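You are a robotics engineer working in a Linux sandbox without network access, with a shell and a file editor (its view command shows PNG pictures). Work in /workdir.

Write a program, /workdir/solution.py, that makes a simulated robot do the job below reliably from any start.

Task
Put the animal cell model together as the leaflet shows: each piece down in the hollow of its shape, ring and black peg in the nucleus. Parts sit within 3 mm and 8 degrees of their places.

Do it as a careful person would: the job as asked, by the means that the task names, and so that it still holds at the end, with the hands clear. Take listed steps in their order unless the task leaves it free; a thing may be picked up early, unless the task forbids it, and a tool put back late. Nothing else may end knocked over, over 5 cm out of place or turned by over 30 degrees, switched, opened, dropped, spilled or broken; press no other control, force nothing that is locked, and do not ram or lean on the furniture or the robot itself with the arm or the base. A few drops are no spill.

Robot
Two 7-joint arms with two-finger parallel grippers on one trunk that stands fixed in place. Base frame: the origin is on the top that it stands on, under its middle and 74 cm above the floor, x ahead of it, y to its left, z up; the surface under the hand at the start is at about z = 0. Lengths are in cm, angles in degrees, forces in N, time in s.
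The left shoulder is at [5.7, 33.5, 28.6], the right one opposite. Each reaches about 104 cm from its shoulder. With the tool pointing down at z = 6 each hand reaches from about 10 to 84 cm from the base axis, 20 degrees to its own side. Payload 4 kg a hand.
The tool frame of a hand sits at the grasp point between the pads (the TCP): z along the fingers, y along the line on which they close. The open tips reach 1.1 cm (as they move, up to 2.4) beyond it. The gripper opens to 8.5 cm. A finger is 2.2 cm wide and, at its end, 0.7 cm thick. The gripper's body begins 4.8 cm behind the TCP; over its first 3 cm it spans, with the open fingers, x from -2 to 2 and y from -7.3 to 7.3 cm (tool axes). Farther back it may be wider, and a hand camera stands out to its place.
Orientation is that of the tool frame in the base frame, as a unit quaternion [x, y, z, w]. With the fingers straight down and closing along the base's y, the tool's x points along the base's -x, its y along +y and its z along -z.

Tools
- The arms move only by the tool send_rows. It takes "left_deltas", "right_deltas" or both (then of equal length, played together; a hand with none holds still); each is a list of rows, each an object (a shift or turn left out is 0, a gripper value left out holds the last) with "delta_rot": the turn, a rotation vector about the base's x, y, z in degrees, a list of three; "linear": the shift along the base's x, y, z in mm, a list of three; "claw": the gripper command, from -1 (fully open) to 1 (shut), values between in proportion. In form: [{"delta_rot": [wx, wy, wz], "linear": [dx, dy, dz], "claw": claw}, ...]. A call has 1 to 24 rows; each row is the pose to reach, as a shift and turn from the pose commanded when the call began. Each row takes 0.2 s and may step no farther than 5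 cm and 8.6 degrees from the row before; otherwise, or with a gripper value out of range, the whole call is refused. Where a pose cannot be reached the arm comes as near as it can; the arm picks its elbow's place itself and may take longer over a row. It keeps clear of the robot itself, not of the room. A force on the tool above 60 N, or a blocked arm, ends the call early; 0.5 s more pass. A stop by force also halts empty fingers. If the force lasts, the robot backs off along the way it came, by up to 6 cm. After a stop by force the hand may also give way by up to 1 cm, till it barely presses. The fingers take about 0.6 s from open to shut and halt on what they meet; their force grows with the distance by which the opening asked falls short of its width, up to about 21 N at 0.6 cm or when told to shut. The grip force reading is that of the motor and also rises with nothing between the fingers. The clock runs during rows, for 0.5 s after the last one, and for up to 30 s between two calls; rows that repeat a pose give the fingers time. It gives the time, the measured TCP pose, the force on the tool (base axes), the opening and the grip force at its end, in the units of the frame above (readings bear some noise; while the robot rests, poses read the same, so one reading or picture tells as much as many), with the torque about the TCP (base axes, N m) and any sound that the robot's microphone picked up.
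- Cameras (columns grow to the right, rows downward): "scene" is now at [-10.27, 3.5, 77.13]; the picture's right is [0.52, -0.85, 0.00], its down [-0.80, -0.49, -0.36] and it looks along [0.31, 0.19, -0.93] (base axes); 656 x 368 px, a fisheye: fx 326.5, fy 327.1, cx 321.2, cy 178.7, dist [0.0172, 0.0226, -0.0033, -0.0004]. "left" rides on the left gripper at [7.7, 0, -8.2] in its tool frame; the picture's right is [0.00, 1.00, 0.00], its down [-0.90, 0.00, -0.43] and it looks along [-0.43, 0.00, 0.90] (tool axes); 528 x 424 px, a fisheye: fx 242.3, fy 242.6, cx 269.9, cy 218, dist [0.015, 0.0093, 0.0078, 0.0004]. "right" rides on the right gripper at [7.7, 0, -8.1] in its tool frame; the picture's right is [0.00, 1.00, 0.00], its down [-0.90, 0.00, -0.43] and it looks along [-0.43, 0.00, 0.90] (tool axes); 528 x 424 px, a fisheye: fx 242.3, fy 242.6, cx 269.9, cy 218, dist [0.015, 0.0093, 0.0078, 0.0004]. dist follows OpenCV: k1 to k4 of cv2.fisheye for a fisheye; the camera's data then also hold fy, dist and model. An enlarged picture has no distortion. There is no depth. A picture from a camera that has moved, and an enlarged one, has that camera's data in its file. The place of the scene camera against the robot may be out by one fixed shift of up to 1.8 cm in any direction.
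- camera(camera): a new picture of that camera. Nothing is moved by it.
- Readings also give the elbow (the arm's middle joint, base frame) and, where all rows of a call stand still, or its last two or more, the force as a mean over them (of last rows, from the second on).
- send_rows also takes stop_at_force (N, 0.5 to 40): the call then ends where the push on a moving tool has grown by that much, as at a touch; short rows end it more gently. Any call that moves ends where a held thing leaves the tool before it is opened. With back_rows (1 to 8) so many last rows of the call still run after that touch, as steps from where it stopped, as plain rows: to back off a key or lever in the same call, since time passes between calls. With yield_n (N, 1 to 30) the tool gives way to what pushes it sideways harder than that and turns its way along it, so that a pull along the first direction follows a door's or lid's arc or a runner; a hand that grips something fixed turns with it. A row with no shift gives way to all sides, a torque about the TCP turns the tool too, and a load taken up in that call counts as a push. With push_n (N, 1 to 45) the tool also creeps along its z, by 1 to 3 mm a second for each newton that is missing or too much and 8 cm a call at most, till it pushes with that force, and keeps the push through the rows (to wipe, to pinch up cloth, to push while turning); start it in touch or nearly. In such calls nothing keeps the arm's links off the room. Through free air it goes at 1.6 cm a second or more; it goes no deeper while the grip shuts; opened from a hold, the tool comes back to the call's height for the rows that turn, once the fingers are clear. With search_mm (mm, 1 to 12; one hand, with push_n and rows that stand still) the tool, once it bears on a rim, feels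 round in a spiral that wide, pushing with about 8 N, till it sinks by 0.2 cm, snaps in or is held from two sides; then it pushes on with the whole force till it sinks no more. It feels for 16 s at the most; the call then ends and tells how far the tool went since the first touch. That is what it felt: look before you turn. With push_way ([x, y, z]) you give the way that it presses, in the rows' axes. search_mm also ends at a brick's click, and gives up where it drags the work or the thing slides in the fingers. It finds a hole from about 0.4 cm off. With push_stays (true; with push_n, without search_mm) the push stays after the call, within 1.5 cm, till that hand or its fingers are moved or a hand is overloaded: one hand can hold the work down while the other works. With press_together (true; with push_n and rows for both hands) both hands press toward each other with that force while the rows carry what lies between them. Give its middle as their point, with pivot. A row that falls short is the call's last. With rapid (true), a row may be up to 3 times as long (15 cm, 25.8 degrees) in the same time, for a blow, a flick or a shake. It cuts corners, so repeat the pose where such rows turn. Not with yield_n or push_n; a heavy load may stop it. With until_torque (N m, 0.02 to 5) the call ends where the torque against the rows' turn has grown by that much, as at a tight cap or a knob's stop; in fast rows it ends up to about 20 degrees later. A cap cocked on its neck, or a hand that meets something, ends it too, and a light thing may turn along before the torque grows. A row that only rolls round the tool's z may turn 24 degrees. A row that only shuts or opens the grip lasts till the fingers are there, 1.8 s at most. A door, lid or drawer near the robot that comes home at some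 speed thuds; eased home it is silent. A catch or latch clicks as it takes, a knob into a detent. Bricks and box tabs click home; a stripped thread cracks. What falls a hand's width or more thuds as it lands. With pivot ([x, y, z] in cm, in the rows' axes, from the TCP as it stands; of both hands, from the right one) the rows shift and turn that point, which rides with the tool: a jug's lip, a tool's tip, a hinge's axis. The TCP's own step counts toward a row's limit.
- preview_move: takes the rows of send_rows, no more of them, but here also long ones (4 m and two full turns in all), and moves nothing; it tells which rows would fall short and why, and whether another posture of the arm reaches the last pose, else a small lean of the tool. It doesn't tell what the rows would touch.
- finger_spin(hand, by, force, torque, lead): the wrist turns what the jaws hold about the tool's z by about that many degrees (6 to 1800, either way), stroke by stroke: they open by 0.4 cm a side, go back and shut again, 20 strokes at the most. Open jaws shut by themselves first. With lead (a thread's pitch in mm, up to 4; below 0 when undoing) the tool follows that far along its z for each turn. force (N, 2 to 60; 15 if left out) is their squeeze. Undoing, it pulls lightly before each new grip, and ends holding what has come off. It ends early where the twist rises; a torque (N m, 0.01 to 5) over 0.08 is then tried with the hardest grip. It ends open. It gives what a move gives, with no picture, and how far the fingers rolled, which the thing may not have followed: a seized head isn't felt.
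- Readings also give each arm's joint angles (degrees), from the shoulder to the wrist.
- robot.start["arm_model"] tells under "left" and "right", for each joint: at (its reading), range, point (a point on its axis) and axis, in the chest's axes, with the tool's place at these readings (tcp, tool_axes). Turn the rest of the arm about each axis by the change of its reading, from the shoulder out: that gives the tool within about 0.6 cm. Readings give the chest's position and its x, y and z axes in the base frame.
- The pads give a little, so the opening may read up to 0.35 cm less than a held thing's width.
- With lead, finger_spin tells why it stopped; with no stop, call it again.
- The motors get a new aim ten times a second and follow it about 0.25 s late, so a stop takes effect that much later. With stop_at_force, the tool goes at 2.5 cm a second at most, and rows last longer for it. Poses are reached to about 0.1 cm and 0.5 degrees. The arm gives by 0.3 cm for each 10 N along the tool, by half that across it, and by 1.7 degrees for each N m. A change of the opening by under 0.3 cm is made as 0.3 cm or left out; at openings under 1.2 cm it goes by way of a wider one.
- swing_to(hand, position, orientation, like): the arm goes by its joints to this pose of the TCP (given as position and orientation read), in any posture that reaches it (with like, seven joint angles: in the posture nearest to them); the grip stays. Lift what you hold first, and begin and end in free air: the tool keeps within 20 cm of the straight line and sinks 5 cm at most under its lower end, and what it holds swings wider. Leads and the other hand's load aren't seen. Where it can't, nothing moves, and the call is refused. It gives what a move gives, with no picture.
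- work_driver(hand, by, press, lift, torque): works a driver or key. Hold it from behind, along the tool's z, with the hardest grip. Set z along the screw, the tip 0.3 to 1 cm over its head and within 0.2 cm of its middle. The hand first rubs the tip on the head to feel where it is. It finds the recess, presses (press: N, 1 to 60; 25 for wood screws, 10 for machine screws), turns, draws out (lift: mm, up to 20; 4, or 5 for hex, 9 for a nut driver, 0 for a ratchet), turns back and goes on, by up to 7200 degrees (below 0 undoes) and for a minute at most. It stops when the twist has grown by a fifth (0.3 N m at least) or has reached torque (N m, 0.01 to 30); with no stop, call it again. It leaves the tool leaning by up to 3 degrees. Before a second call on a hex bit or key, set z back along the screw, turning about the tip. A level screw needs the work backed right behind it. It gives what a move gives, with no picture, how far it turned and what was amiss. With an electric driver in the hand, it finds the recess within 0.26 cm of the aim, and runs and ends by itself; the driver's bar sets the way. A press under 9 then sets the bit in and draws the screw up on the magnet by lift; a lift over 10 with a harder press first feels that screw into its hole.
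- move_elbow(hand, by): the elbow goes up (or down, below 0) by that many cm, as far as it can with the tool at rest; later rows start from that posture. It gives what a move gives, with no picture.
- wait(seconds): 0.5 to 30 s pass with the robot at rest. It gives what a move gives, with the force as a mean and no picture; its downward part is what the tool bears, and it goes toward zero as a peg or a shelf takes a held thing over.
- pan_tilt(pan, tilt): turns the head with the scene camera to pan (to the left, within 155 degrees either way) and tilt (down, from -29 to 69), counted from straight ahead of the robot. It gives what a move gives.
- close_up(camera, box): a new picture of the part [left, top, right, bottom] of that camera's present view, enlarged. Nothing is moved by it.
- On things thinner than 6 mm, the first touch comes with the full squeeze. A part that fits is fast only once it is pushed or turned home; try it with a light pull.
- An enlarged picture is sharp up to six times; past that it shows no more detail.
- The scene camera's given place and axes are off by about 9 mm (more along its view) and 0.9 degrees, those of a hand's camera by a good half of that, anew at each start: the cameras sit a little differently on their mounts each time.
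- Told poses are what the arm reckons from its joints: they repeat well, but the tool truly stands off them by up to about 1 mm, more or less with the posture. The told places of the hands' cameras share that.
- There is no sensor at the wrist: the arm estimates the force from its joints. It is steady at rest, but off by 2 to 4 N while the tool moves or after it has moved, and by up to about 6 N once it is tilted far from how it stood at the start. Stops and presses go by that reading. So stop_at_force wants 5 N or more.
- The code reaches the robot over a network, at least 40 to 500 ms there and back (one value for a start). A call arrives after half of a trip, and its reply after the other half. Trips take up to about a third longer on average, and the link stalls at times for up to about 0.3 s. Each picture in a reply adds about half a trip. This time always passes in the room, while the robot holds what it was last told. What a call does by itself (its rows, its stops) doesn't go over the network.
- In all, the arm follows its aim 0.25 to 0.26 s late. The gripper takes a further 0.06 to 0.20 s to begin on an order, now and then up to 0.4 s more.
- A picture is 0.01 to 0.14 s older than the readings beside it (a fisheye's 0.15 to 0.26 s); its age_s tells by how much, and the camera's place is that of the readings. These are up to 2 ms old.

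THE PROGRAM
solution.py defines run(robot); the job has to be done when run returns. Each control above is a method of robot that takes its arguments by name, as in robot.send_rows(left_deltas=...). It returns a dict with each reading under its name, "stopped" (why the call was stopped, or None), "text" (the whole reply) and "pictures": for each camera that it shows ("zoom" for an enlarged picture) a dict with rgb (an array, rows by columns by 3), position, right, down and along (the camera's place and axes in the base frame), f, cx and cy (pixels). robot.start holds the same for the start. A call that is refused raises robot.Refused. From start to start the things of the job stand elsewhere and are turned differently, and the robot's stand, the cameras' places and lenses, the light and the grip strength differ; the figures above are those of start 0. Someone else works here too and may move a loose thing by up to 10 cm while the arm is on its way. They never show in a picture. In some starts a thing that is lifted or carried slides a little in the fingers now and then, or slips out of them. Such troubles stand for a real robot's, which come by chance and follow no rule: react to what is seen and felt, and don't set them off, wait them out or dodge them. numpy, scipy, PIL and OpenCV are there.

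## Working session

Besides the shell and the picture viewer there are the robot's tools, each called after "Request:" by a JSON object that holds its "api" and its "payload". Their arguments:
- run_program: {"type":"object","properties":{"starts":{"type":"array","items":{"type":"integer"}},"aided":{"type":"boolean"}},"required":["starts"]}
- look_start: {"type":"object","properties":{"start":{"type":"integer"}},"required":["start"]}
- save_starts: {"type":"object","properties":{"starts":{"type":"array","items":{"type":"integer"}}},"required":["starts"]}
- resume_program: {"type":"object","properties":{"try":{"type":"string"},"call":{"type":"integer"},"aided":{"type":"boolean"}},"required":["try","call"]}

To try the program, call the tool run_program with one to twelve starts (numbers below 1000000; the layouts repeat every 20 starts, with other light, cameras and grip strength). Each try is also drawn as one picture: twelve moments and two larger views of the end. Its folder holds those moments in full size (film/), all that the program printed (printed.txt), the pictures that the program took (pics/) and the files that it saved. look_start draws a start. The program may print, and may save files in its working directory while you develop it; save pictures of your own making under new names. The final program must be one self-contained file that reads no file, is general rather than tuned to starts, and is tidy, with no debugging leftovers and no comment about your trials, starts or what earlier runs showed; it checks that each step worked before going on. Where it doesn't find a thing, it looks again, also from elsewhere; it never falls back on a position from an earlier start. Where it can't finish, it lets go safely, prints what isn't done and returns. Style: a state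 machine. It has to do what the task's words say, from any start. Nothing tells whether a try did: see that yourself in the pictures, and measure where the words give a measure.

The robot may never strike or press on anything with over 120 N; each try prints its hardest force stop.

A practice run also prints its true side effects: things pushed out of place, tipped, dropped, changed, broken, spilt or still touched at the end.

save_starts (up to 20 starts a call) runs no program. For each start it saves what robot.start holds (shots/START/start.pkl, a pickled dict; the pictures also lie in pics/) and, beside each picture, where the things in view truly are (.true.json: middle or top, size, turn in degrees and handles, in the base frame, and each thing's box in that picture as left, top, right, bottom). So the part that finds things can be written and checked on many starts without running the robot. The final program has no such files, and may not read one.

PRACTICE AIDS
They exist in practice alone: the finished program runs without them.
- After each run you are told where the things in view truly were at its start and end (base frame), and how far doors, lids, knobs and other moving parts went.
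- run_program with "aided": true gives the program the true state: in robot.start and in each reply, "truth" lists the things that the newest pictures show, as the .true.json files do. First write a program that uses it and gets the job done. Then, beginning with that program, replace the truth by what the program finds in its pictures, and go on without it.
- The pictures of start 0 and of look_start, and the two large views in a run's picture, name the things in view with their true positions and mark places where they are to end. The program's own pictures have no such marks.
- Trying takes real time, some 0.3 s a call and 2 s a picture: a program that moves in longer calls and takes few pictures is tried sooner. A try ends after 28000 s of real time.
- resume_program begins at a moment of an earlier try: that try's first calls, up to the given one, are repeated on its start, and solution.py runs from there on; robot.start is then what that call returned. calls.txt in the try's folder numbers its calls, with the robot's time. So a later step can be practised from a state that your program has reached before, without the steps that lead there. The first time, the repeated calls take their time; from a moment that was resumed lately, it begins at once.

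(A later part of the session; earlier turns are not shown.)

```bash
cd /workdir && cat src/f_scene.py
```

```text
# ---------------------------------------------------------------------------------------------
# What is known of the table
# ---------------------------------------------------------------------------------------------

@dataclass(frozen=True)
class Slot:
    """The place of one piece in the model."""
    kind: Kind
    index: int

    @property
    def sunk(self):
        """How deep the piece stands in it."""
        return self.kind.host.solid.bore[1] if self.kind.host else Body.TOP - Body.FLOOR

    @property
    def pose(self):
        """The piece's pose in the body's frame."""
        if self.kind.host:
            host, solid = Slot(self.kind.host, 0), self.kind.host.solid
            return shifted(host.pose, (0, 0, solid.height / 2 - self.sunk + self.kind.solid.height / 2))
        x, y, yaw = self.kind.hollows[self.index]
        return flat_pose(x, y, Body.FLOOR + self.kind.solid.height / 2, yaw)


SLOTS = [Slot(kind, index) for kind in LEAFLET_ORDER for index in range(kind.count)]


class Ground:
    """A map of the table: where the boards lie, and how high the loose pieces stand."""
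    CELL, CORNER, SHAPE = 0.25, np.array([-4.0, -76.0]), (640, 330)
    LEVELS = (1.0, 1.7, 2.4, 3.1, 3.7)
    TABLE, BOARD, PIECE, OWN = 1, 2, 3, 4

    def __init__(self):
        self.places = np.dstack(np.meshgrid(*(np.arange(n) for n in self.SHAPE[::-1]))) * self.CELL + self.CORNER
        self.surface = np.zeros(self.SHAPE, np.uint8)
        self.tops = np.zeros(self.SHAPE, np.float32)
        self.seen = np.zeros(self.SHAPE, bool)
        self.floor = self.height = np.full(self.SHAPE, BOARD_TOP, np.float32)

    def labels(self, view, masked, kinds, own):
        """For each pixel what it shows, or 0; and the same for the bare ground alone."""
        hue, saturation, _ = view.hsv
        pieces = np.max([credible_patches(view, kind, masked) for kind in kinds], 0)
        bare = np.select([(view.greenness > 0.075) & (hue > 70) & (hue < 180),
                          (view.greenness < 0.055) & (saturation < 0.2)], [self.TABLE, self.BOARD]).astype(np.uint8)
        bare = cv2.medianBlur(bare, 5)
        labels = np.where(pieces, self.PIECE, bare).astype(np.uint8)
        if own:
            labels[view.grown(view.cover(*own), 0.25) > 0] = self.OWN
        free = view.open_area & (masked == 0)
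        return labels * free, bare * (free & (view.grown((labels > self.BOARD).astype(np.uint8), 0.4) == 0))

    def update(self, views, masks, kinds, own=None):
        """Takes in what the views show together.

        kinds: those that may lie about. own: the solid and pose of a piece that is left out.
        """
        def read(view, image, z):
            pixels = view.project(np.dstack([self.places, np.full(self.SHAPE, z)]).astype(np.float32))
            return cv2.remap(image, pixels.astype(np.float32), None, cv2.INTER_NEAREST)

        labels, bare = zip(*(self.labels(view, masked, kinds, own) for view, masked in zip(views, masks)))
        for view, image in zip(views, bare):
            surface = read(view, image, BOARD_TOP / 2)
            self.surface = np.where(surface > 0, surface, self.surface)
        for level in self.LEVELS:
            shown = np.array([read(view, image, level) for view, image in zip(views, labels)])
            empty = ((shown == self.TABLE) | (shown == self.BOARD)).any(0)
            if level == self.LEVELS[0]:
                standing = (shown == self.PIECE).any(0)
                self.tops[shown.any(0)] = 0
                self.seen |= shown.any(0)
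            standing &= ~empty
            self.tops[standing] = level + 0.4
        self.tops *= ndimage.binary_opening(self.tops > 0, np.ones((2, 2)))
        grey = cv2.morphologyEx((self.surface == self.BOARD).astype(np.uint8), cv2.MORPH_OPEN, disc(5))
        boards = np.zeros(self.SHAPE, np.uint8)
        for contour in contours_of(grey):
            if cv2.contourArea(contour) * self.CELL ** 2 > 60:
                cv2.fillConvexPoly(boards, cv2.boxPoints(cv2.minAreaRect(contour)).round().astype(np.int32), 1)
        self.floor = cv2.medianBlur(boards & (self.surface != self.TABLE), 5).astype(np.float32) * BOARD_TOP
        self.height = cv2.dilate(np.maximum(self.floor, self.tops), np.ones((3, 3), np.uint8))

    def cells(self, points):
        index = ((points[..., :2] - self.CORNER) / self.CELL + 0.5).astype(int)
        return np.clip(index[..., 1], 0, self.SHAPE[0] - 1), np.clip(index[..., 0], 0, self.SHAPE[1] - 1)

    def distance(self, points):
        return points[..., 2] - self.height[self.cells(points)]

    def from_edge(self, points):
        """How far points lie inside the part of the table that has been seen."""
        low, high = np.percentile(self.places[self.surface == self.TABLE], (0.2, 99.8), axis=0)
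        return np.minimum(points[..., :2] - low, high - points[..., :2]).min(-1)


@dataclass(eq=False)
class Sighting:
    """Where a loose piece seems to be, and how likely that is."""
    kind: Kind
    point: np.ndarray
    weight: float


class Scene:
    """The body, the leaflet, the seated and the loose pieces, and the robot's own stand."""
    ABOVE_PIECES = 7.8

    def __init__(self, shoulders):
        self.body = self.leaflet = None
        self.seated = {}
        self.sightings = []
        self.ground = Ground()
        self.posts = [(0, 0, 6.5, 100)] + [(x, y, 5.5, z + 7) for x, y, z in shoulders]

    @property
    def travel_level(self):
        return self.ABOVE_PIECES if self.leaflet is not None else Leaflet.HEIGHT + 1

    @property
    def carry_level(self):
        """A held piece goes no higher than it has to, so as not to fall far if it slips."""
        tops = [pose[2, 3] + slot.kind.solid.height / 2 for slot, pose in self.seated.items()]
        return min(max(tops + [BOARD_TOP + PEG.solid.height]) + 1.2, self.ABOVE_PIECES)

    def vacant(self, kind):
        return [slot for slot in SLOTS if slot.kind is kind and slot not in self.seated]

    @property
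    def loose_kinds(self):
        return [kind for kind in LEAFLET_ORDER if self.vacant(kind)]

    def solids(self, apart_from=None):
        """The body and the seated pieces, as (solid, pose)."""
        return [(BODY, self.body)] + [(slot.kind.solid, self.body @ pose)
                                      for slot, pose in self.seated.items() if slot != apart_from]

    def from_fixtures(self, points):
        """The room that points have from the leaflet and from the robot's posts."""
        room = np.min([np.maximum(np.hypot(points[..., 0] - x, points[..., 1] - y) - radius, points[..., 2] - top)
                       for x, y, radius, top in self.posts], 0)
        if self.leaflet is None:
            return room
        margin = np.minimum(points[..., 2] / 12, 1.5)
        return np.minimum(room, Leaflet.distance(apply(inverse(self.leaflet), points)) - margin)

    def headroom(self, points, level):
        """The room that points have in travel, where they stay above a level."""
        return np.minimum(points[..., 2] - level + 0.1, self.from_fixtures(points))

    def clearance(self, points):
        """The room that points have down among the pieces."""
        room = np.minimum(self.ground.distance(points), self.from_fixtures(points))
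        low = points[:, 2] < 8.5
        for solid, pose in self.solids():
            near = low & (np.linalg.norm(points - pose[:3, 3], axis=1) < solid.radius + 1)
            if near.any():
                distance = solid.distance(apply(inverse(pose), points[near])) - (0 if solid is BODY else 0.05)
                room[near] = np.minimum(room[near], distance)
        return room

    def body_cover(self, view):
        rim = BODY.plate.middles + (Body.RIM + 0.15) * BODY.plate.normals
        return view.hull_of(apply(self.body, np.vstack([at_height(rim, 0), at_height(rim, Body.TOP)])))

    def fixtures_cover(self, view):
        """The pixels that show the leaflet or the robot's posts."""
        across, up = np.meshgrid(np.linspace(-21.3, 21.3, 12), np.linspace(0, 31, 9))
        area = view.hull_of(apply(self.leaflet, Leaflet.on_face(across.ravel(), up.ravel())))
        for x, y, radius, top in self.posts:
            area |= view.hull_of(np.vstack([at_height(oval(radius - 1, radius - 1, 16) + (x, y), z)
                                            for z in np.linspace(0, min(top, 50), 10)]))
        return area

    def seated_covers(self, view):
        """For each seated piece in the view, its kind and the pixels that show it."""
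        places = [(slot.kind, self.body @ pose) for slot, pose in self.seated.items()]
        return [(kind, view.grown(view.cover(kind.solid, place), 0.25)) for kind, place in places
                if view.shows(place[None, :3, 3], -kind.solid.radius * view.middle_scale)[0]]

    def blobs(self, view, kinds):
        """The blobs of loose pieces of these kinds."""
        fixtures, seated, blobs = self.fixtures_cover(view), self.seated_covers(view), []
        inside = view.hull_of(apply(self.body, at_height(BODY.plate.middles - 0.3 * BODY.plate.normals, Body.TOP)))
        wall = self.body_cover(view) & ~inside & (view.hsv[1] < 0.72)
        for kind in kinds:
            masks = [fixtures] + [area for other, area in seated if other is kind or kind is VACUOLE]
            masks += [wall] * (kind in (CENTROSOME, MITOCHONDRION))
            blobs += blobs_in(view, kind, np.max(masks, 0))
        return blobs

    def map_ground(self, views, own=None):
        masks = [np.max([self.fixtures_cover(view), self.body_cover(view)]
                        + [area for _, area in self.seated_covers(view)], 0) for view in views]
        self.ground.update(views, masks, self.loose_kinds, own)

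    def notice(self, view):
        """Notes the loose pieces that a view shows."""
        for blob in self.blobs(view, self.loose_kinds):
            point = view.on_level(blob.middle, 2.0)
            if BODY.plate.distance(apply(inverse(self.body), point)) < 0:
                point = view.on_level(blob.middle, Body.TOP + 1)
            self.remember(blob.kind, point, blob.weight)

    def remember(self, kind, point, weight):
        for known in self.sightings:
            if known.kind is kind and np.linalg.norm(known.point[:2] - point[:2]) < 2.0:
                known.point = (known.weight * known.point + weight * point) / (known.weight + weight)
                known.weight += weight
                return
        self.sightings.append(Sighting(kind, point, weight))

    def forget(self, kind, pose):
        """Drops the sightings that belong to a piece at this pose."""
        def belongs(sighting):
            gap = kind.solid.distance(apply(inverse(pose), np.r_[sighting.point[:2], pose[2, 3]]))
            return gap < (2.0 if sighting.kind is kind else 0.3)

        self.sightings = [sighting for sighting in self.sightings if not belongs(sighting)]

    def is_in(self, slot, pose, slack=1.0):
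        """Whether a piece at this pose sits in this slot."""
        place = self.body @ slot.pose
        offset = (pose[:3, 3] - place[:3, 3]) / slack
        return bool(np.linalg.norm(offset[:2]) < (0.36 if slot.kind.host else 0.28) and abs(offset[2]) < 0.3
                    and turn_between(slot.kind, pose, place) < 7.5 * slack)

    def seat(self, slot, pose):
        local = inverse(self.body) @ pose
        self.seated[slot] = shifted(slot.pose, np.r_[np.clip(local[:2, 3] - slot.pose[:2, 3], -0.2, 0.2), 0])
        self.forget(slot.kind, pose)

    def allows(self, solid, pose):
        """Whether a piece can be at this pose without standing in the table, the body or a seated piece."""
        points = apply(pose, solid.surface)
        depths = [other.distance(apply(inverse(place), points)).min() for other, place in self.solids()]
        return min(depths + [points[:, 2].min()]) > -0.55

    def fit_body(self, views, solids=()):
        """Fits the body afresh to views from near."""
        return refine_body(views, self.body, self.solids()[1:] + list(solids), (0.6, 0.35, 0.2, 0.1),
                           (0.5, 0.5, 0.1, 0.001, 0.001, 1))

    def free_ground(self):
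        """For each cell of the ground how much room there is round it; none at the edges of the boards."""
        ground = self.ground
        places = np.dstack([ground.places, np.full(ground.SHAPE, 0.5)])
        taken = (ground.tops > 0) | ~ground.seen | (self.from_fixtures(places) < 3)
        taken |= BODY.plate.distance(apply(inverse(self.body), places)) < 1
        edge = cv2.morphologyEx(ground.floor, cv2.MORPH_GRADIENT, disc(3)) > 0
        room, flat = (ndimage.distance_transform_edt(~area) * ground.CELL for area in (taken, edge))
        return room * (flat > 0.8)
```

Request:
{"api": "run_program", "payload": {"starts": [400,403,404,405,408,410,412,413,414,415,417,418], "aided": false}}

```text
start 400: the program ran to its end; ended at 784 s after 506 calls; force stops 0; side effects: none; picture: runs/017_start400/film.png
truly, at the start (base frame, cm): model nucleus middle [29.7, 44.7, 1.8], turned 115.0 degrees; rough reticulum middle [41.4, 46.5, 1.9], turned -28.0 degrees; smooth reticulum middle [35.3, -27.6, 1.9], turned 87.0 degrees; golgi body middle [43.9, -29.4, 1.9], turned -120.0 degrees; model mitochondrion middle [26.1, 31.3, 1.9], turned -89.0 degrees; model mitochondrion middle [46.2, -15.6, 1.9], turned -78.0 degrees; model mitochondrion middle [22.2, -21.4, 1.9], turned -16.0 degrees; model lysosome middle [41.6, 38.6, 1.9], turned 100.0 degrees; model lysosome middle [30.5, -23.5, 1.9], turned -90.0 degrees; model peroxisome middle [50.8, -30.5, 1.3], turned 9.0 degrees; model vacuole middle [20.2, 49.7, 1.6], turned 118.0 degrees; model centrosome middle [41.7, -38.5, 1.3], turned 41.0 degrees; chromatin ring middle [19.7, 27.1, 1.4], turned 145.0 degrees; model nucleolus middle [48.3, 31.9, 2.2], turned 0.0 degrees;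 cell model body middle [25.6, 6.4, 1.7], turned -168.0 degrees; parts board middle [35.0, -23.5, 0.3], turned -90.0 degrees
truly, at the end (base frame, cm): model nucleus middle [27.4, 6.1, 3.6], turned -23.0 degrees; rough reticulum middle [30.3, 3.0, 3.7], turned -138.0 degrees; smooth reticulum middle [21.3, -0.4, 3.7], turned 172.0 degrees; golgi body middle [20.0, 6.2, 3.7], turned 92.0 degrees; model mitochondrion middle [36.7, 10.1, 3.7], turned -68.0 degrees; model mitochondrion middle [22.6, 13.5, 3.7], turned 17.0 degrees; model mitochondrion middle [15.5, 2.6, 3.7], turned 127.0 degrees; model lysosome middle [14.3, 7.6, 3.7], turned 6.0 degrees; model lysosome middle [36.2, 3.4, 3.7], turned -78.0 degrees; model peroxisome middle [17.6, 11.1, 3.7], turned 22.0 degrees; model vacuole middle [33.0, 13.7, 3.7], turned -23.0 degrees; model centrosome middle [28.3, 12.8, 3.7], turned -153.0 degrees; chromatin ring middle [27.4, 6.2, 5.0], turned 160.0 degrees; model nucleolus middle [27.4, 6.1, 5.6], turned -109.0 degrees; cell model body middle [25.6, 6.4, 1.7], turned -168.0 degrees; parts board middle [35.2, 36.9, 0.3], turned -93.0 degrees
The rough reticulum slipped from the fingers.
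The mitochondrion slipped from the fingers.
The cell model is complete.

start 403: the program ran to its end; ended at 831 s after 624 calls; force stops 0; side effects: none; picture: runs/017_start403/film.png
truly, at the start (base frame, cm): model nucleus middle [31.0, 30.0, 1.8], turned -104.0 degrees; rough reticulum middle [46.0, 34.1, 1.9], turned -156.0 degrees; smooth reticulum middle [51.4, -21.5, 1.5], turned -156.0 degrees; golgi body middle [44.7, -34.3, 1.9], turned 58.0 degrees; model mitochondrion middle [29.1, 50.6, 1.7], turned 98.0 degrees; model mitochondrion middle [42.3, -27.1, 1.9], turned 55.0 degrees; model mitochondrion middle [23.1, -26.9, 1.9], turned -151.0 degrees; model lysosome middle [22.2, 31.5, 1.9], turned -113.0 degrees; model lysosome middle [30.6, -20.6, 1.9], turned -96.0 degrees; model peroxisome middle [36.9, -33.5, 1.9], turned -100.0 degrees; model vacuole middle [26.2, 42.2, 1.9], turned -85.0 degrees; model centrosome middle [28.5, -13.1, 1.9], turned -150.0 degrees; chromatin ring middle [35.8, 43.0, 1.6], turned -106.0 degrees; model nucleolus middle [37.0, 50.8, 1.6], turned 2.0 degrees; cell model body middle [29.0, 8.4, 1.7], turned 21.0 degrees; leaflet middle [62.0, 4.9, 13.3], turned -91.0 degrees
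truly, at the end (base frame, cm): model nucleus middle [27.2, 8.4, 3.6], turned 168.0 degrees; rough reticulum middle [23.9, 11.2, 3.7], turned 50.0 degrees; smooth reticulum middle [32.1, 15.8, 3.7], turned 0.0 degrees; golgi body middle [34.5, 9.4, 3.7], turned -80.0 degrees; model mitochondrion middle [38.4, 13.7, 3.7], turned -44.0 degrees; model mitochondrion middle [18.6, 3.1, 3.7], turned 121.0 degrees; model mitochondrion middle [33.1, 1.9, 3.7], turned -156.0 degrees; model lysosome middle [18.0, 9.9, 3.7], turned -96.0 degrees; model lysosome middle [40.3, 8.8, 3.7], turned -123.0 degrees; model peroxisome middle [37.6, 5.0, 3.7], turned -29.0 degrees; model vacuole middle [22.8, 0.1, 3.7], turned 166.0 degrees; model centrosome middle [27.4, 1.7, 3.7], turned 35.0 degrees; chromatin ring middle [27.2, 8.4, 5.0], turned 124.0 degrees; model nucleolus middle [27.2, 8.4, 5.6], turned -140.0 degrees; cell model body middle [29.0, 8.4, 1.7], turned 21.0 degrees; parts board middle [35.0, 37.5, 0.3], turned -90.0 degrees
The rough reticulum slipped from the fingers.
The centrosome slipped from the fingers.
The lysosome slipped from the fingers.
The cell model is complete.

start 404: the program ran to its end; ended at 619 s after 480 calls; force stops 0; side effects: none; picture: runs/017_start404/film.png
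truly, at the start (base frame, cm): model nucleus middle [23.6, 27.9, 1.8], turned -134.0 degrees; rough reticulum middle [46.9, 39.6, 1.9], turned -108.0 degrees; smooth reticulum middle [48.2, -31.6, 1.9], turned -113.0 degrees; golgi body middle [44.8, -39.5, 1.9], turned -54.0 degrees; model mitochondrion middle [40.2, 37.0, 1.9], turned 104.0 degrees; model mitochondrion middle [38.6, -32.6, 1.9], turned -92.0 degrees; model mitochondrion middle [41.1, -46.8, 1.5], turned 158.0 degrees; model lysosome middle [44.1, 30.4, 1.9], turned 103.0 degrees; model lysosome middle [30.8, -32.1, 1.9], turned -96.0 degrees; model peroxisome middle [38.4, -40.3, 1.9], turned -113.0 degrees; model vacuole middle [27.7, 19.8, 1.9], turned 55.0 degrees; model centrosome middle [23.7, -41.2, 1.9], turned 140.0 degrees; chromatin ring middle [20.8, 37.0, 1.4], turned -39.0 degrees; model nucleolus middle [44.1, 16.2, 2.2], turned -28.0 degrees; cell model body middle [27.5, -2.8, 1.7], turned 163.0 degrees; parts board middle [35.3, -32.6, 0.3], turned -96.0 degrees
truly, at the end (base frame, cm): model nucleus middle [28.9, -4.0, 3.6], turned 149.0 degrees; rough reticulum middle [29.9, -8.3, 3.7], turned -166.0 degrees; smooth reticulum middle [20.5, -6.8, 3.7], turned 144.0 degrees; golgi body middle [22.4, -0.3, 3.7], turned 63.0 degrees; model mitochondrion middle [16.9, -1.3, 3.7], turned 98.0 degrees; model mitochondrion middle [39.0, -4.8, 3.7], turned -97.0 degrees; model mitochondrion middle [28.1, 4.8, 3.7], turned -12.0 degrees; model lysosome middle [18.2, 3.7, 3.7], turned -4.0 degrees; model lysosome middle [35.4, -10.6, 3.7], turned -99.0 degrees; model peroxisome middle [22.7, 5.2, 3.7], turned -67.0 degrees; model vacuole middle [37.5, 0.1, 3.7], turned -52.0 degrees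; model centrosome middle [32.9, 1.5, 3.7], turned 178.0 degrees; chromatin ring middle [28.9, -3.9, 5.0], turned -37.0 degrees; model nucleolus middle [28.8, -3.9, 5.6], turned -76.0 degrees; cell model body middle [27.5, -2.8, 1.7], turned 163.0 degrees; parts board middle [35.3, -32.6, 0.3], turned -96.0 degrees
The cell model is complete.

start 405: the program ran to its end; ended at 861 s after 594 calls; force stops 0; side effects: none; picture: runs/017_start405/film.png
truly, at the start (base frame, cm): model nucleus middle [32.2, 30.4, 1.8], turned -90.0 degrees; rough reticulum middle [48.7, 33.8, 1.9], turned 72.0 degrees; smooth reticulum middle [48.1, -22.9, 1.9], turned 58.0 degrees; golgi body middle [46.2, -35.2, 1.9], turned -124.0 degrees; model mitochondrion middle [22.2, 35.2, 1.9], turned -94.0 degrees; model mitochondrion middle [39.1, -27.3, 1.9], turned -33.0 degrees; model mitochondrion middle [28.6, -38.2, 1.9], turned -145.0 degrees; model lysosome middle [38.2, 44.1, 1.9], turned -55.0 degrees; model lysosome middle [30.5, -28.5, 1.9], turned -89.0 degrees; model peroxisome middle [39.2, -38.9, 1.9], turned 37.0 degrees; model vacuole middle [44.0, 24.1, 1.9], turned 133.0 degrees; model centrosome middle [18.5, -30.9, 0.8], turned 99.0 degrees; chromatin ring middle [23.3, 27.0, 1.6], turned 123.0 degrees; model nucleolus middle [37.1, 20.0, 0.8], turned 179.0 degrees; cell model body middle [34.1, 0.9, 1.7], turned 92.0 degrees; leaflet middle [62.5, 3.5, 13.3], turned -90.0 degrees
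truly, at the end (base frame, cm): model nucleus middle [33.4, -0.9, 3.6], turned -179.0 degrees; rough reticulum middle [29.8, -3.2, 3.7], turned 122.0 degrees; smooth reticulum middle [28.1, 6.2, 3.7], turned 72.0 degrees; golgi body middle [34.9, 6.4, 3.7], turned -8.0 degrees; model mitochondrion middle [35.7, -10.8, 3.7], turned -168.0 degrees; model mitochondrion middle [41.6, 2.5, 3.7], turned -84.0 degrees; model mitochondrion middle [32.2, 11.4, 3.7], turned 26.0 degrees; model lysosome middle [37.3, 11.6, 3.7], turned -160.0 degrees; model lysosome middle [29.2, -9.1, 3.7], turned -119.0 degrees; model peroxisome middle [40.1, 8.0, 3.7], turned 101.0 degrees; model vacuole middle [40.0, -7.7, 3.7], turned 57.0 degrees; model centrosome middle [39.9, -2.9, 3.7], turned 107.0 degrees; chromatin ring middle [33.4, -1.0, 5.0], turned 49.0 degrees; model nucleolus middle [33.5, -0.9, 5.6], turned -46.0 degrees; cell model body middle [34.1, 0.9, 1.7], turned 92.0 degrees; parts board middle [35.3, 34.5, 0.3], turned -90.0 degrees
The cell model is complete.

start 408: the program ran to its end; ended at 814 s after 464 calls; force stops 0; side effects: none; picture: runs/017_start408/film.png
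truly, at the start (base frame, cm): model nucleus middle [23.1, 39.1, 1.8], turned 164.0 degrees; rough reticulum middle [44.1, 53.8, 1.8], turned 168.0 degrees; smooth reticulum middle [26.0, -5.1, 1.9], turned 49.0 degrees; golgi body middle [47.0, -17.4, 1.3], turned -107.0 degrees; model mitochondrion middle [39.5, 40.7, 1.9], turned 35.0 degrees; model mitochondrion middle [40.3, -17.9, 1.9], turned -124.0 degrees; model mitochondrion middle [17.6, -22.0, 1.9], turned 177.0 degrees; model lysosome middle [23.6, 53.7, 1.9], turned -120.0 degrees; model lysosome middle [25.5, -13.5, 1.9], turned -90.0 degrees; model peroxisome middle [34.3, -22.1, 1.9], turned -174.0 degrees; model vacuole middle [15.7, 61.1, 1.6], turned 18.0 degrees; model centrosome middle [19.8, -15.0, 1.9], turned 165.0 degrees; chromatin ring middle [30.3, 52.6, 1.6], turned 73.0 degrees; model nucleolus middle [17.2, 50.1, 2.2], turned -59.0 degrees; cell model body middle [26.1, 17.2, 1.7], turned -86.0 degrees; leaflet middle [57.7, 19.6, 13.3], turned -90.0 degrees
truly, at the end (base frame, cm): model nucleus middle [26.6, 19.0, 3.6], turned 153.0 degrees; rough reticulum middle [30.3, 21.5, 3.7], turned -55.0 degrees; smooth reticulum middle [32.3, 12.2, 3.7], turned -106.0 degrees; golgi body middle [25.6, 11.7, 3.7], turned 174.0 degrees; model mitochondrion middle [28.4, 6.7, 3.7], turned -152.0 degrees; model mitochondrion middle [24.0, 28.8, 3.7], turned 14.0 degrees; model mitochondrion middle [18.7, 15.4, 3.7], turned 99.0 degrees; model lysosome middle [30.7, 27.3, 3.7], turned 168.0 degrees; model lysosome middle [23.2, 6.4, 3.7], turned -117.0 degrees; model peroxisome middle [20.4, 10.0, 3.7], turned -76.0 degrees; model vacuole middle [19.9, 25.5, 3.7], turned 59.0 degrees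; model centrosome middle [20.1, 20.8, 3.7], turned -71.0 degrees; chromatin ring middle [26.6, 18.9, 5.0], turned -13.0 degrees; model nucleolus middle [26.5, 18.9, 5.6], turned -101.0 degrees; cell model body middle [26.1, 17.2, 1.7], turned -86.0 degrees; parts board middle [29.3, 48.0, 0.3], turned -90.0 degrees
The cell model is complete.

start 410: the program ran to its end; ended at 776 s after 520 calls; force stops 0; side effects: none; picture: runs/017_start410/film.png
truly, at the start (base frame, cm): model nucleus middle [20.8, 27.9, 1.8], turned 76.0 degrees; rough reticulum middle [45.6, 46.4, 1.8], turned 159.0 degrees; smooth reticulum middle [36.5, -15.0, 1.9], turned 142.0 degrees; golgi body middle [41.6, -31.6, 1.9], turned 56.0 degrees; model mitochondrion middle [32.9, 41.2, 1.9], turned 66.0 degrees; model mitochondrion middle [27.8, -14.7, 1.9], turned 58.0 degrees; model mitochondrion middle [21.6, -17.5, 1.9], turned 159.0 degrees; model lysosome middle [30.5, 46.7, 1.9], turned 0.0 degrees; model lysosome middle [25.5, -23.5, 1.9], turned -90.0 degrees; model peroxisome middle [28.9, -34.2, 1.9], turned 176.0 degrees; model vacuole middle [15.7, 43.4, 1.9], turned -74.0 degrees; model centrosome middle [24.2, -36.6, 1.6], turned -69.0 degrees; chromatin ring middle [19.6, 35.4, 1.6], turned 47.0 degrees; model nucleolus middle [30.0, 50.8, 1.6], turned -37.0 degrees; cell model body middle [23.3, 5.0, 1.7], turned -12.0 degrees; leaflet middle [56.7, 5.7, 13.3], turned -92.0 degrees
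truly, at the end (base frame, cm): model nucleus middle [21.7, 5.9, 3.6], turned 52.0 degrees; rough reticulum middle [20.4, 10.2, 3.7], turned 18.0 degrees; smooth reticulum middle [29.9, 9.5, 3.7], turned -32.0 degrees; golgi body middle [28.4, 2.9, 3.7], turned -112.0 degrees; model mitochondrion middle [11.5, 6.1, 3.7], turned 88.0 degrees; model mitochondrion middle [23.2, -2.6, 3.7], turned 173.0 degrees; model mitochondrion middle [34.0, 4.4, 3.7], turned -77.0 degrees; model lysosome middle [14.9, 12.2, 3.7], turned -178.0 degrees; model lysosome middle [32.9, -0.8, 3.7], turned -58.0 degrees; model peroxisome middle [28.7, -2.5, 3.7], turned 178.0 degrees; model vacuole middle [13.6, 1.3, 3.7], turned -47.0 degrees; model centrosome middle [18.2, 0.2, 3.7], turned 3.0 degrees; chromatin ring middle [21.8, 5.9, 5.0], turned 31.0 degrees; model nucleolus middle [21.8, 6.0, 5.6], turned 145.0 degrees; cell model body middle [23.3, 5.0, 1.7], turned -12.0 degrees; parts board middle [29.6, 37.7, 0.3], turned -91.0 degrees
The nucleus slipped from the fingers.
The cell model is complete.

start 412: the program ran to its end; ended at 610 s after 492 calls; force stops 0; side effects: none; picture: runs/017_start412/film.png
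truly, at the start (base frame, cm): model nucleus middle [18.8, 25.0, 1.8], turned 142.0 degrees; rough reticulum middle [39.8, 32.2, 1.9], turned -98.0 degrees; smooth reticulum middle [36.1, -25.2, 1.9], turned 90.0 degrees; golgi body middle [37.0, -41.9, 1.9], turned 110.0 degrees; model mitochondrion middle [26.7, 32.2, 1.9], turned 52.0 degrees; model mitochondrion middle [36.1, -34.2, 1.9], turned -2.0 degrees; model mitochondrion middle [19.5, -44.4, 1.9], turned 84.0 degrees; model lysosome middle [29.7, 14.3, 1.5], turned 8.0 degrees; model lysosome middle [30.5, -39.3, 1.9], turned -47.0 degrees; model peroxisome middle [46.4, -43.7, 1.3], turned -27.0 degrees; model vacuole middle [16.7, 17.5, 1.9], turned -160.0 degrees; model centrosome middle [19.0, -24.0, 1.9], turned 15.0 degrees; chromatin ring middle [16.0, 39.2, 1.4], turned -111.0 degrees; model nucleolus middle [27.8, 18.0, 2.2], turned -1.0 degrees; cell model body middle [30.0, -3.0, 1.7], turned -90.0 degrees; leaflet middle [56.7, -1.7, 13.3], turned -93.0 degrees
truly, at the end (base frame, cm): model nucleus middle [30.6, -1.3, 3.6], turned 132.0 degrees; rough reticulum middle [34.4, 0.9, 3.7], turned -61.0 degrees; smooth reticulum middle [35.8, -8.6, 3.7], turned -109.0 degrees; golgi body middle [28.9, -8.5, 3.7], turned 169.0 degrees; model mitochondrion middle [28.7, 8.7, 3.7], turned 9.0 degrees; model mitochondrion middle [22.5, -4.5, 3.7], turned 95.0 degrees; model mitochondrion middle [31.5, -13.6, 3.7], turned -155.0 degrees; model lysosome middle [35.2, 6.8, 3.7], turned -6.0 degrees; model lysosome middle [26.4, -13.6, 3.7], turned -32.0 degrees; model peroxisome middle [23.6, -9.9, 3.7], turned -20.0 degrees; model vacuole middle [24.3, 5.6, 3.7], turned -125.0 degrees; model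 centrosome middle [24.3, 0.9, 3.7], turned -75.0 degrees; chromatin ring middle [30.6, -1.4, 5.0], turned -149.0 degrees; model nucleolus middle [30.6, -1.4, 5.6], turned -48.0 degrees; cell model body middle [30.0, -3.0, 1.7], turned -90.0 degrees; parts board middle [30.0, -33.5, 0.3], turned -90.0 degrees
The cell model is complete.

start 413: the program ran to its end; ended at 609 s after 496 calls; force stops 0; side effects: none; picture: runs/017_start413/film.png
truly, at the start (base frame, cm): model nucleus middle [29.4, 17.8, 1.8], turned -163.0 degrees; rough reticulum middle [43.5, 30.5, 1.9], turned -34.0 degrees; smooth reticulum middle [41.6, -31.9, 1.9], turned -109.0 degrees; golgi body middle [44.6, -40.4, 1.8], turned 151.0 degrees; model mitochondrion middle [41.7, -22.6, 1.7], turned 150.0 degrees; model mitochondrion middle [23.8, -42.5, 1.9], turned 170.0 degrees; model lysosome middle [28.4, 27.4, 1.9], turned -4.0 degrees; model lysosome middle [25.6, -34.5, 1.9], turned -93.0 degrees; model peroxisome middle [34.5, -43.5, 1.9], turned -5.0 degrees; model vacuole middle [20.1, 23.5, 1.9], turned 126.0 degrees; model centrosome middle [17.3, -43.1, 1.9], turned -96.0 degrees; chromatin ring middle [27.4, 33.7, 1.6], turned 80.0 degrees; model nucleolus middle [20.8, 16.0, 2.2], turned -122.0 degrees; cell model body middle [30.6, -2.6, 1.7], turned -92.0 degrees; leaflet middle [57.5, -3.0, 13.3], turned -90.0 degrees; parts board middle [30.1, -34.7, 0.3], turned -93.0 degrees
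truly, at the end (base frame, cm): model nucleus middle [31.2, -0.9, 3.6], turned 149.0 degrees; rough reticulum middle [35.2, 1.2, 3.7], turned -63.0 degrees; smooth reticulum middle [36.3, -8.4, 3.7], turned -112.0 degrees; golgi body middle [29.5, -8.1, 3.7], turned 168.0 degrees; model mitochondrion middle [23.0, -3.7, 3.7], turned 93.0 degrees; model mitochondrion middle [31.8, -13.3, 3.7], turned -157.0 degrees; model mitochondrion middle [29.6, 9.1, 3.7], turned 9.0 degrees; model lysosome middle [36.1, 7.0, 3.7], turned -66.0 degrees; model lysosome middle [26.7, -13.2, 3.7], turned -80.0 degrees; model peroxisome middle [24.1, -9.2, 3.7], turned 38.0 degrees; model vacuole middle [25.2, 6.3, 3.7], turned 49.0 degrees; model centrosome middle [25.0, 1.6, 3.7], turned -77.0 degrees; chromatin ring middle [31.2, -0.9, 5.0], turned 92.0 degrees; model nucleolus middle [31.2, -0.9, 5.6], turned -169.0 degrees; cell model body middle [30.6, -2.6, 1.7], turned -92.0 degrees; parts board middle [30.1, -34.7, 0.3], turned -93.0 degrees
The cell model is complete.

start 414: the program ran to its end; ended at 573 s after 436 calls; force stops 0; side effects: none; picture: runs/017_start414/film.png
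truly, at the start (base frame, cm): model nucleus middle [34.1, 35.2, 1.8], turned 83.0 degrees; rough reticulum middle [35.9, 47.6, 1.9], turned 106.0 degrees; smooth reticulum middle [50.8, -21.4, 1.6], turned -75.0 degrees; golgi body middle [48.7, -29.0, 1.9], turned -92.0 degrees; model mitochondrion middle [21.6, 42.9, 1.9], turned 121.0 degrees; model mitochondrion middle [47.2, -13.3, 1.9], turned -27.0 degrees; model mitochondrion middle [31.0, -36.2, 1.7], turned -125.0 degrees; model lysosome middle [40.7, 36.7, 1.9], turned 142.0 degrees; model lysosome middle [44.4, -33.3, 1.9], turned -157.0 degrees; model peroxisome middle [36.9, -28.7, 1.9], turned -5.0 degrees; model vacuole middle [19.3, 24.3, 1.3], turned -35.0 degrees; model centrosome middle [22.7, -17.1, 1.9], turned -65.0 degrees; chromatin ring middle [25.6, 35.6, 1.6], turned 37.0 degrees; model nucleolus middle [27.7, 47.6, 2.2], turned 16.0 degrees; cell model body middle [35.0, 7.0, 1.7], turned -90.0 degrees; leaflet middle [61.7, 13.4, 13.3], turned -90.0 degrees
truly, at the end (base frame, cm): model nucleus middle [35.6, 8.7, 3.6], turned -8.0 degrees; rough reticulum middle [39.4, 10.9, 3.7], turned -61.0 degrees; smooth reticulum middle [40.8, 1.4, 3.7], turned -109.0 degrees; golgi body middle [34.1, 1.5, 3.7], turned 169.0 degrees; model mitochondrion middle [27.4, 5.5, 3.7], turned 95.0 degrees; model mitochondrion middle [33.6, 18.7, 3.7], turned 9.0 degrees; model mitochondrion middle [36.5, -3.6, 3.7], turned -155.0 degrees; model lysosome middle [40.1, 16.8, 3.7], turned 80.0 degrees; model lysosome middle [31.5, -3.7, 3.7], turned -111.0 degrees; model peroxisome middle [28.7, 0.2, 3.7], turned 40.0 degrees; model vacuole middle [29.4, 15.7, 3.7], turned 55.0 degrees; model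 centrosome middle [29.2, 11.0, 3.7], turned -74.0 degrees; chromatin ring middle [35.6, 8.7, 5.0], turned 37.0 degrees; model nucleolus middle [35.7, 8.7, 5.6], turned -74.0 degrees; cell model body middle [35.0, 7.0, 1.7], turned -90.0 degrees; parts board middle [33.5, 39.5, 0.3], turned -84.0 degrees
The cell model is complete.

start 415: the program ran to its end; ended at 686 s after 498 calls; force stops 0; side effects: none; picture: runs/017_start415/film.png
truly, at the start (base frame, cm): model nucleus middle [30.7, 22.8, 1.8], turned -24.0 degrees; rough reticulum middle [40.1, 38.3, 1.9], turned -95.0 degrees; smooth reticulum middle [47.3, -28.9, 1.6], turned -56.0 degrees; golgi body middle [30.9, -38.6, 1.9], turned 89.0 degrees; model mitochondrion middle [24.7, 33.3, 1.9], turned -174.0 degrees; model mitochondrion middle [31.0, -28.2, 1.9], turned 93.0 degrees; model mitochondrion middle [23.6, -16.3, 1.8], turned 86.0 degrees; model lysosome middle [44.2, 27.8, 1.9], turned 118.0 degrees; model lysosome middle [38.1, -37.9, 1.9], turned 31.0 degrees; model peroxisome middle [44.7, -39.2, 1.9], turned -138.0 degrees; model vacuole middle [16.1, 45.6, 1.6], turned 144.0 degrees; model centrosome middle [17.9, -23.1, 1.9], turned 34.0 degrees; chromatin ring middle [16.7, 35.6, 1.6], turned -83.0 degrees; model nucleolus middle [29.7, 32.2, 2.2], turned -35.0 degrees; cell model body middle [21.5, 4.7, 1.7], turned 179.0 degrees; leaflet middle [57.5, 2.0, 13.3], turned -90.0 degrees
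truly, at the end (base frame, cm): model nucleus middle [23.2, 4.0, 3.6], turned -85.0 degrees; rough reticulum middle [25.4, 0.1, 3.7], turned -151.0 degrees; smooth reticulum middle [15.9, -1.0, 3.7], turned 159.0 degrees; golgi body middle [16.0, 5.6, 3.7], turned 79.0 degrees; model mitochondrion middle [33.3, 5.9, 3.7], turned -81.0 degrees; model mitochondrion middle [10.9, 3.1, 3.7], turned 115.0 degrees; model mitochondrion middle [20.2, 12.3, 3.7], turned 4.0 degrees; model lysosome middle [31.2, -0.7, 3.7], turned 43.0 degrees; model lysosome middle [10.9, 8.4, 3.7], turned 60.0 degrees; model peroxisome middle [14.8, 11.1, 3.7], turned -111.0 degrees; model vacuole middle [30.3, 10.2, 3.7], turned -36.0 degrees; model centrosome middle [25.5, 10.4, 3.7], turned -166.0 degrees; chromatin ring middle [23.2, 4.1, 5.0], turned -54.0 degrees; model nucleolus middle [23.2, 4.1, 5.6], turned -80.0 degrees; cell model body middle [21.5, 4.7, 1.7], turned 179.0 degrees; parts board middle [30.6, 33.1, 0.3], turned -87.0 degrees
The peroxisome slipped from the fingers.
The cell model is complete.

start 417: the program ran to its end; ended at 655 s after 469 calls; force stops 0; side effects: none; picture: runs/017_start417/film.png
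truly, at the start (base frame, cm): model nucleus middle [41.8, 35.1, 1.8], turned 87.0 degrees; rough reticulum middle [20.8, 34.5, 1.7], turned 103.0 degrees; smooth reticulum middle [47.8, -10.8, 1.9], turned 77.0 degrees; golgi body middle [49.7, -27.0, 1.9], turned -123.0 degrees; model mitochondrion middle [46.6, 44.5, 1.9], turned 43.0 degrees; model mitochondrion middle [35.3, -16.6, 1.9], turned -13.0 degrees; model mitochondrion middle [29.2, -10.0, 1.9], turned -64.0 degrees; model lysosome middle [27.8, 48.3, 1.9], turned -1.0 degrees; model lysosome middle [30.5, -18.5, 1.9], turned -90.0 degrees; model peroxisome middle [36.8, -26.4, 1.9], turned 80.0 degrees; model vacuole middle [21.6, 44.6, 1.9], turned -44.0 degrees; model centrosome middle [23.6, -12.7, 1.9], turned -75.0 degrees; chromatin ring middle [21.8, 53.4, 1.5], turned 77.0 degrees; model nucleolus middle [46.3, 50.6, 2.2], turned 146.0 degrees; cell model body middle [33.8, 11.2, 1.7], turned -89.0 degrees; leaflet middle [62.5, 12.0, 13.3], turned -90.0 degrees
truly, at the end (base frame, cm): model nucleus middle [34.4, 12.9, 3.6], turned 4.0 degrees; rough reticulum middle [38.1, 15.2, 3.7], turned -58.0 degrees; smooth reticulum middle [39.7, 5.8, 3.7], turned -108.0 degrees; golgi body middle [32.9, 5.7, 3.7], turned 172.0 degrees; model mitochondrion middle [35.6, 0.7, 3.7], turned -154.0 degrees; model mitochondrion middle [26.3, 9.6, 3.7], turned 96.0 degrees; model mitochondrion middle [32.1, 22.9, 3.7], turned 11.0 degrees; model lysosome middle [38.8, 21.2, 3.7], turned -61.0 degrees; model lysosome middle [30.4, 0.5, 3.7], turned -74.0 degrees; model peroxisome middle [27.7, 4.3, 3.7], turned 101.0 degrees; model vacuole middle [27.9, 19.8, 3.7], turned -124.0 degrees; model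 centrosome middle [27.9, 15.1, 3.7], turned -74.0 degrees; chromatin ring middle [34.4, 13.0, 5.0], turned -87.0 degrees; model nucleolus middle [34.4, 13.0, 5.6], turned 58.0 degrees; cell model body middle [33.8, 11.2, 1.7], turned -89.0 degrees; parts board middle [35.6, 42.0, 0.3], turned -87.0 degrees
The cell model is complete.

start 418: the program ran to its end; ended at 757 s after 530 calls; force stops 0; side effects: none; picture: runs/017_start418/film.png
truly, at the start (base frame, cm): model nucleus middle [33.4, 31.5, 1.8], turned 43.0 degrees; rough reticulum middle [41.0, 51.0, 1.9], turned -83.0 degrees; smooth reticulum middle [27.6, -11.0, 1.9], turned 162.0 degrees; golgi body middle [32.1, -25.6, 1.9], turned 0.0 degrees; model mitochondrion middle [30.5, 52.0, 1.9], turned -13.0 degrees; model mitochondrion middle [43.9, -1.8, 1.3], turned -88.0 degrees; model mitochondrion middle [19.5, -22.4, 1.9], turned -166.0 degrees; model lysosome middle [20.7, 40.3, 1.9], turned 54.0 degrees; model lysosome middle [25.5, -18.5, 1.9], turned -90.0 degrees; model peroxisome middle [46.4, -28.3, 1.3], turned 15.0 degrees; model vacuole middle [18.2, 51.7, 1.9], turned -106.0 degrees; model centrosome middle [16.7, -11.7, 1.9], turned -157.0 degrees; chromatin ring middle [24.2, 32.4, 1.6], turned 103.0 degrees; model nucleolus middle [46.5, 38.0, 0.8], turned -95.0 degrees; cell model body middle [22.4, 12.9, 1.7], turned 4.0 degrees; parts board middle [30.0, -18.5, 0.3], turned -90.0 degrees
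truly, at the end (base frame, cm): model nucleus middle [20.6, 13.4, 3.6], turned -50.0 degrees; rough reticulum middle [18.1, 17.1, 3.7], turned 34.0 degrees; smooth reticulum middle [27.5, 19.1, 3.7], turned -16.0 degrees; golgi body middle [27.9, 12.4, 3.7], turned -97.0 degrees; model mitochondrion middle [24.4, 5.5, 3.7], turned -170.0 degrees; model mitochondrion middle [32.9, 15.3, 3.7], turned -62.0 degrees; model mitochondrion middle [10.8, 10.9, 3.7], turned 104.0 degrees; model lysosome middle [33.2, 10.0, 3.7], turned 56.0 degrees; model lysosome middle [12.3, 17.5, 3.7], turned -176.0 degrees; model peroxisome middle [29.6, 7.2, 3.7], turned 14.0 degrees; model vacuole middle [14.1, 6.7, 3.7], turned 149.0 degrees; model centrosome middle [18.9, 7.0, 3.7], turned 19.0 degrees; chromatin ring middle [20.7, 13.4, 5.0], turned 106.0 degrees; model nucleolus middle [20.7, 13.4, 5.6], turned 63.0 degrees; cell model body middle [22.4, 12.9, 1.7], turned 4.0 degrees; parts board middle [30.2, 41.5, 0.3], turned -92.0 degrees
The lysosome slipped from the fingers.
The cell model is complete.
```

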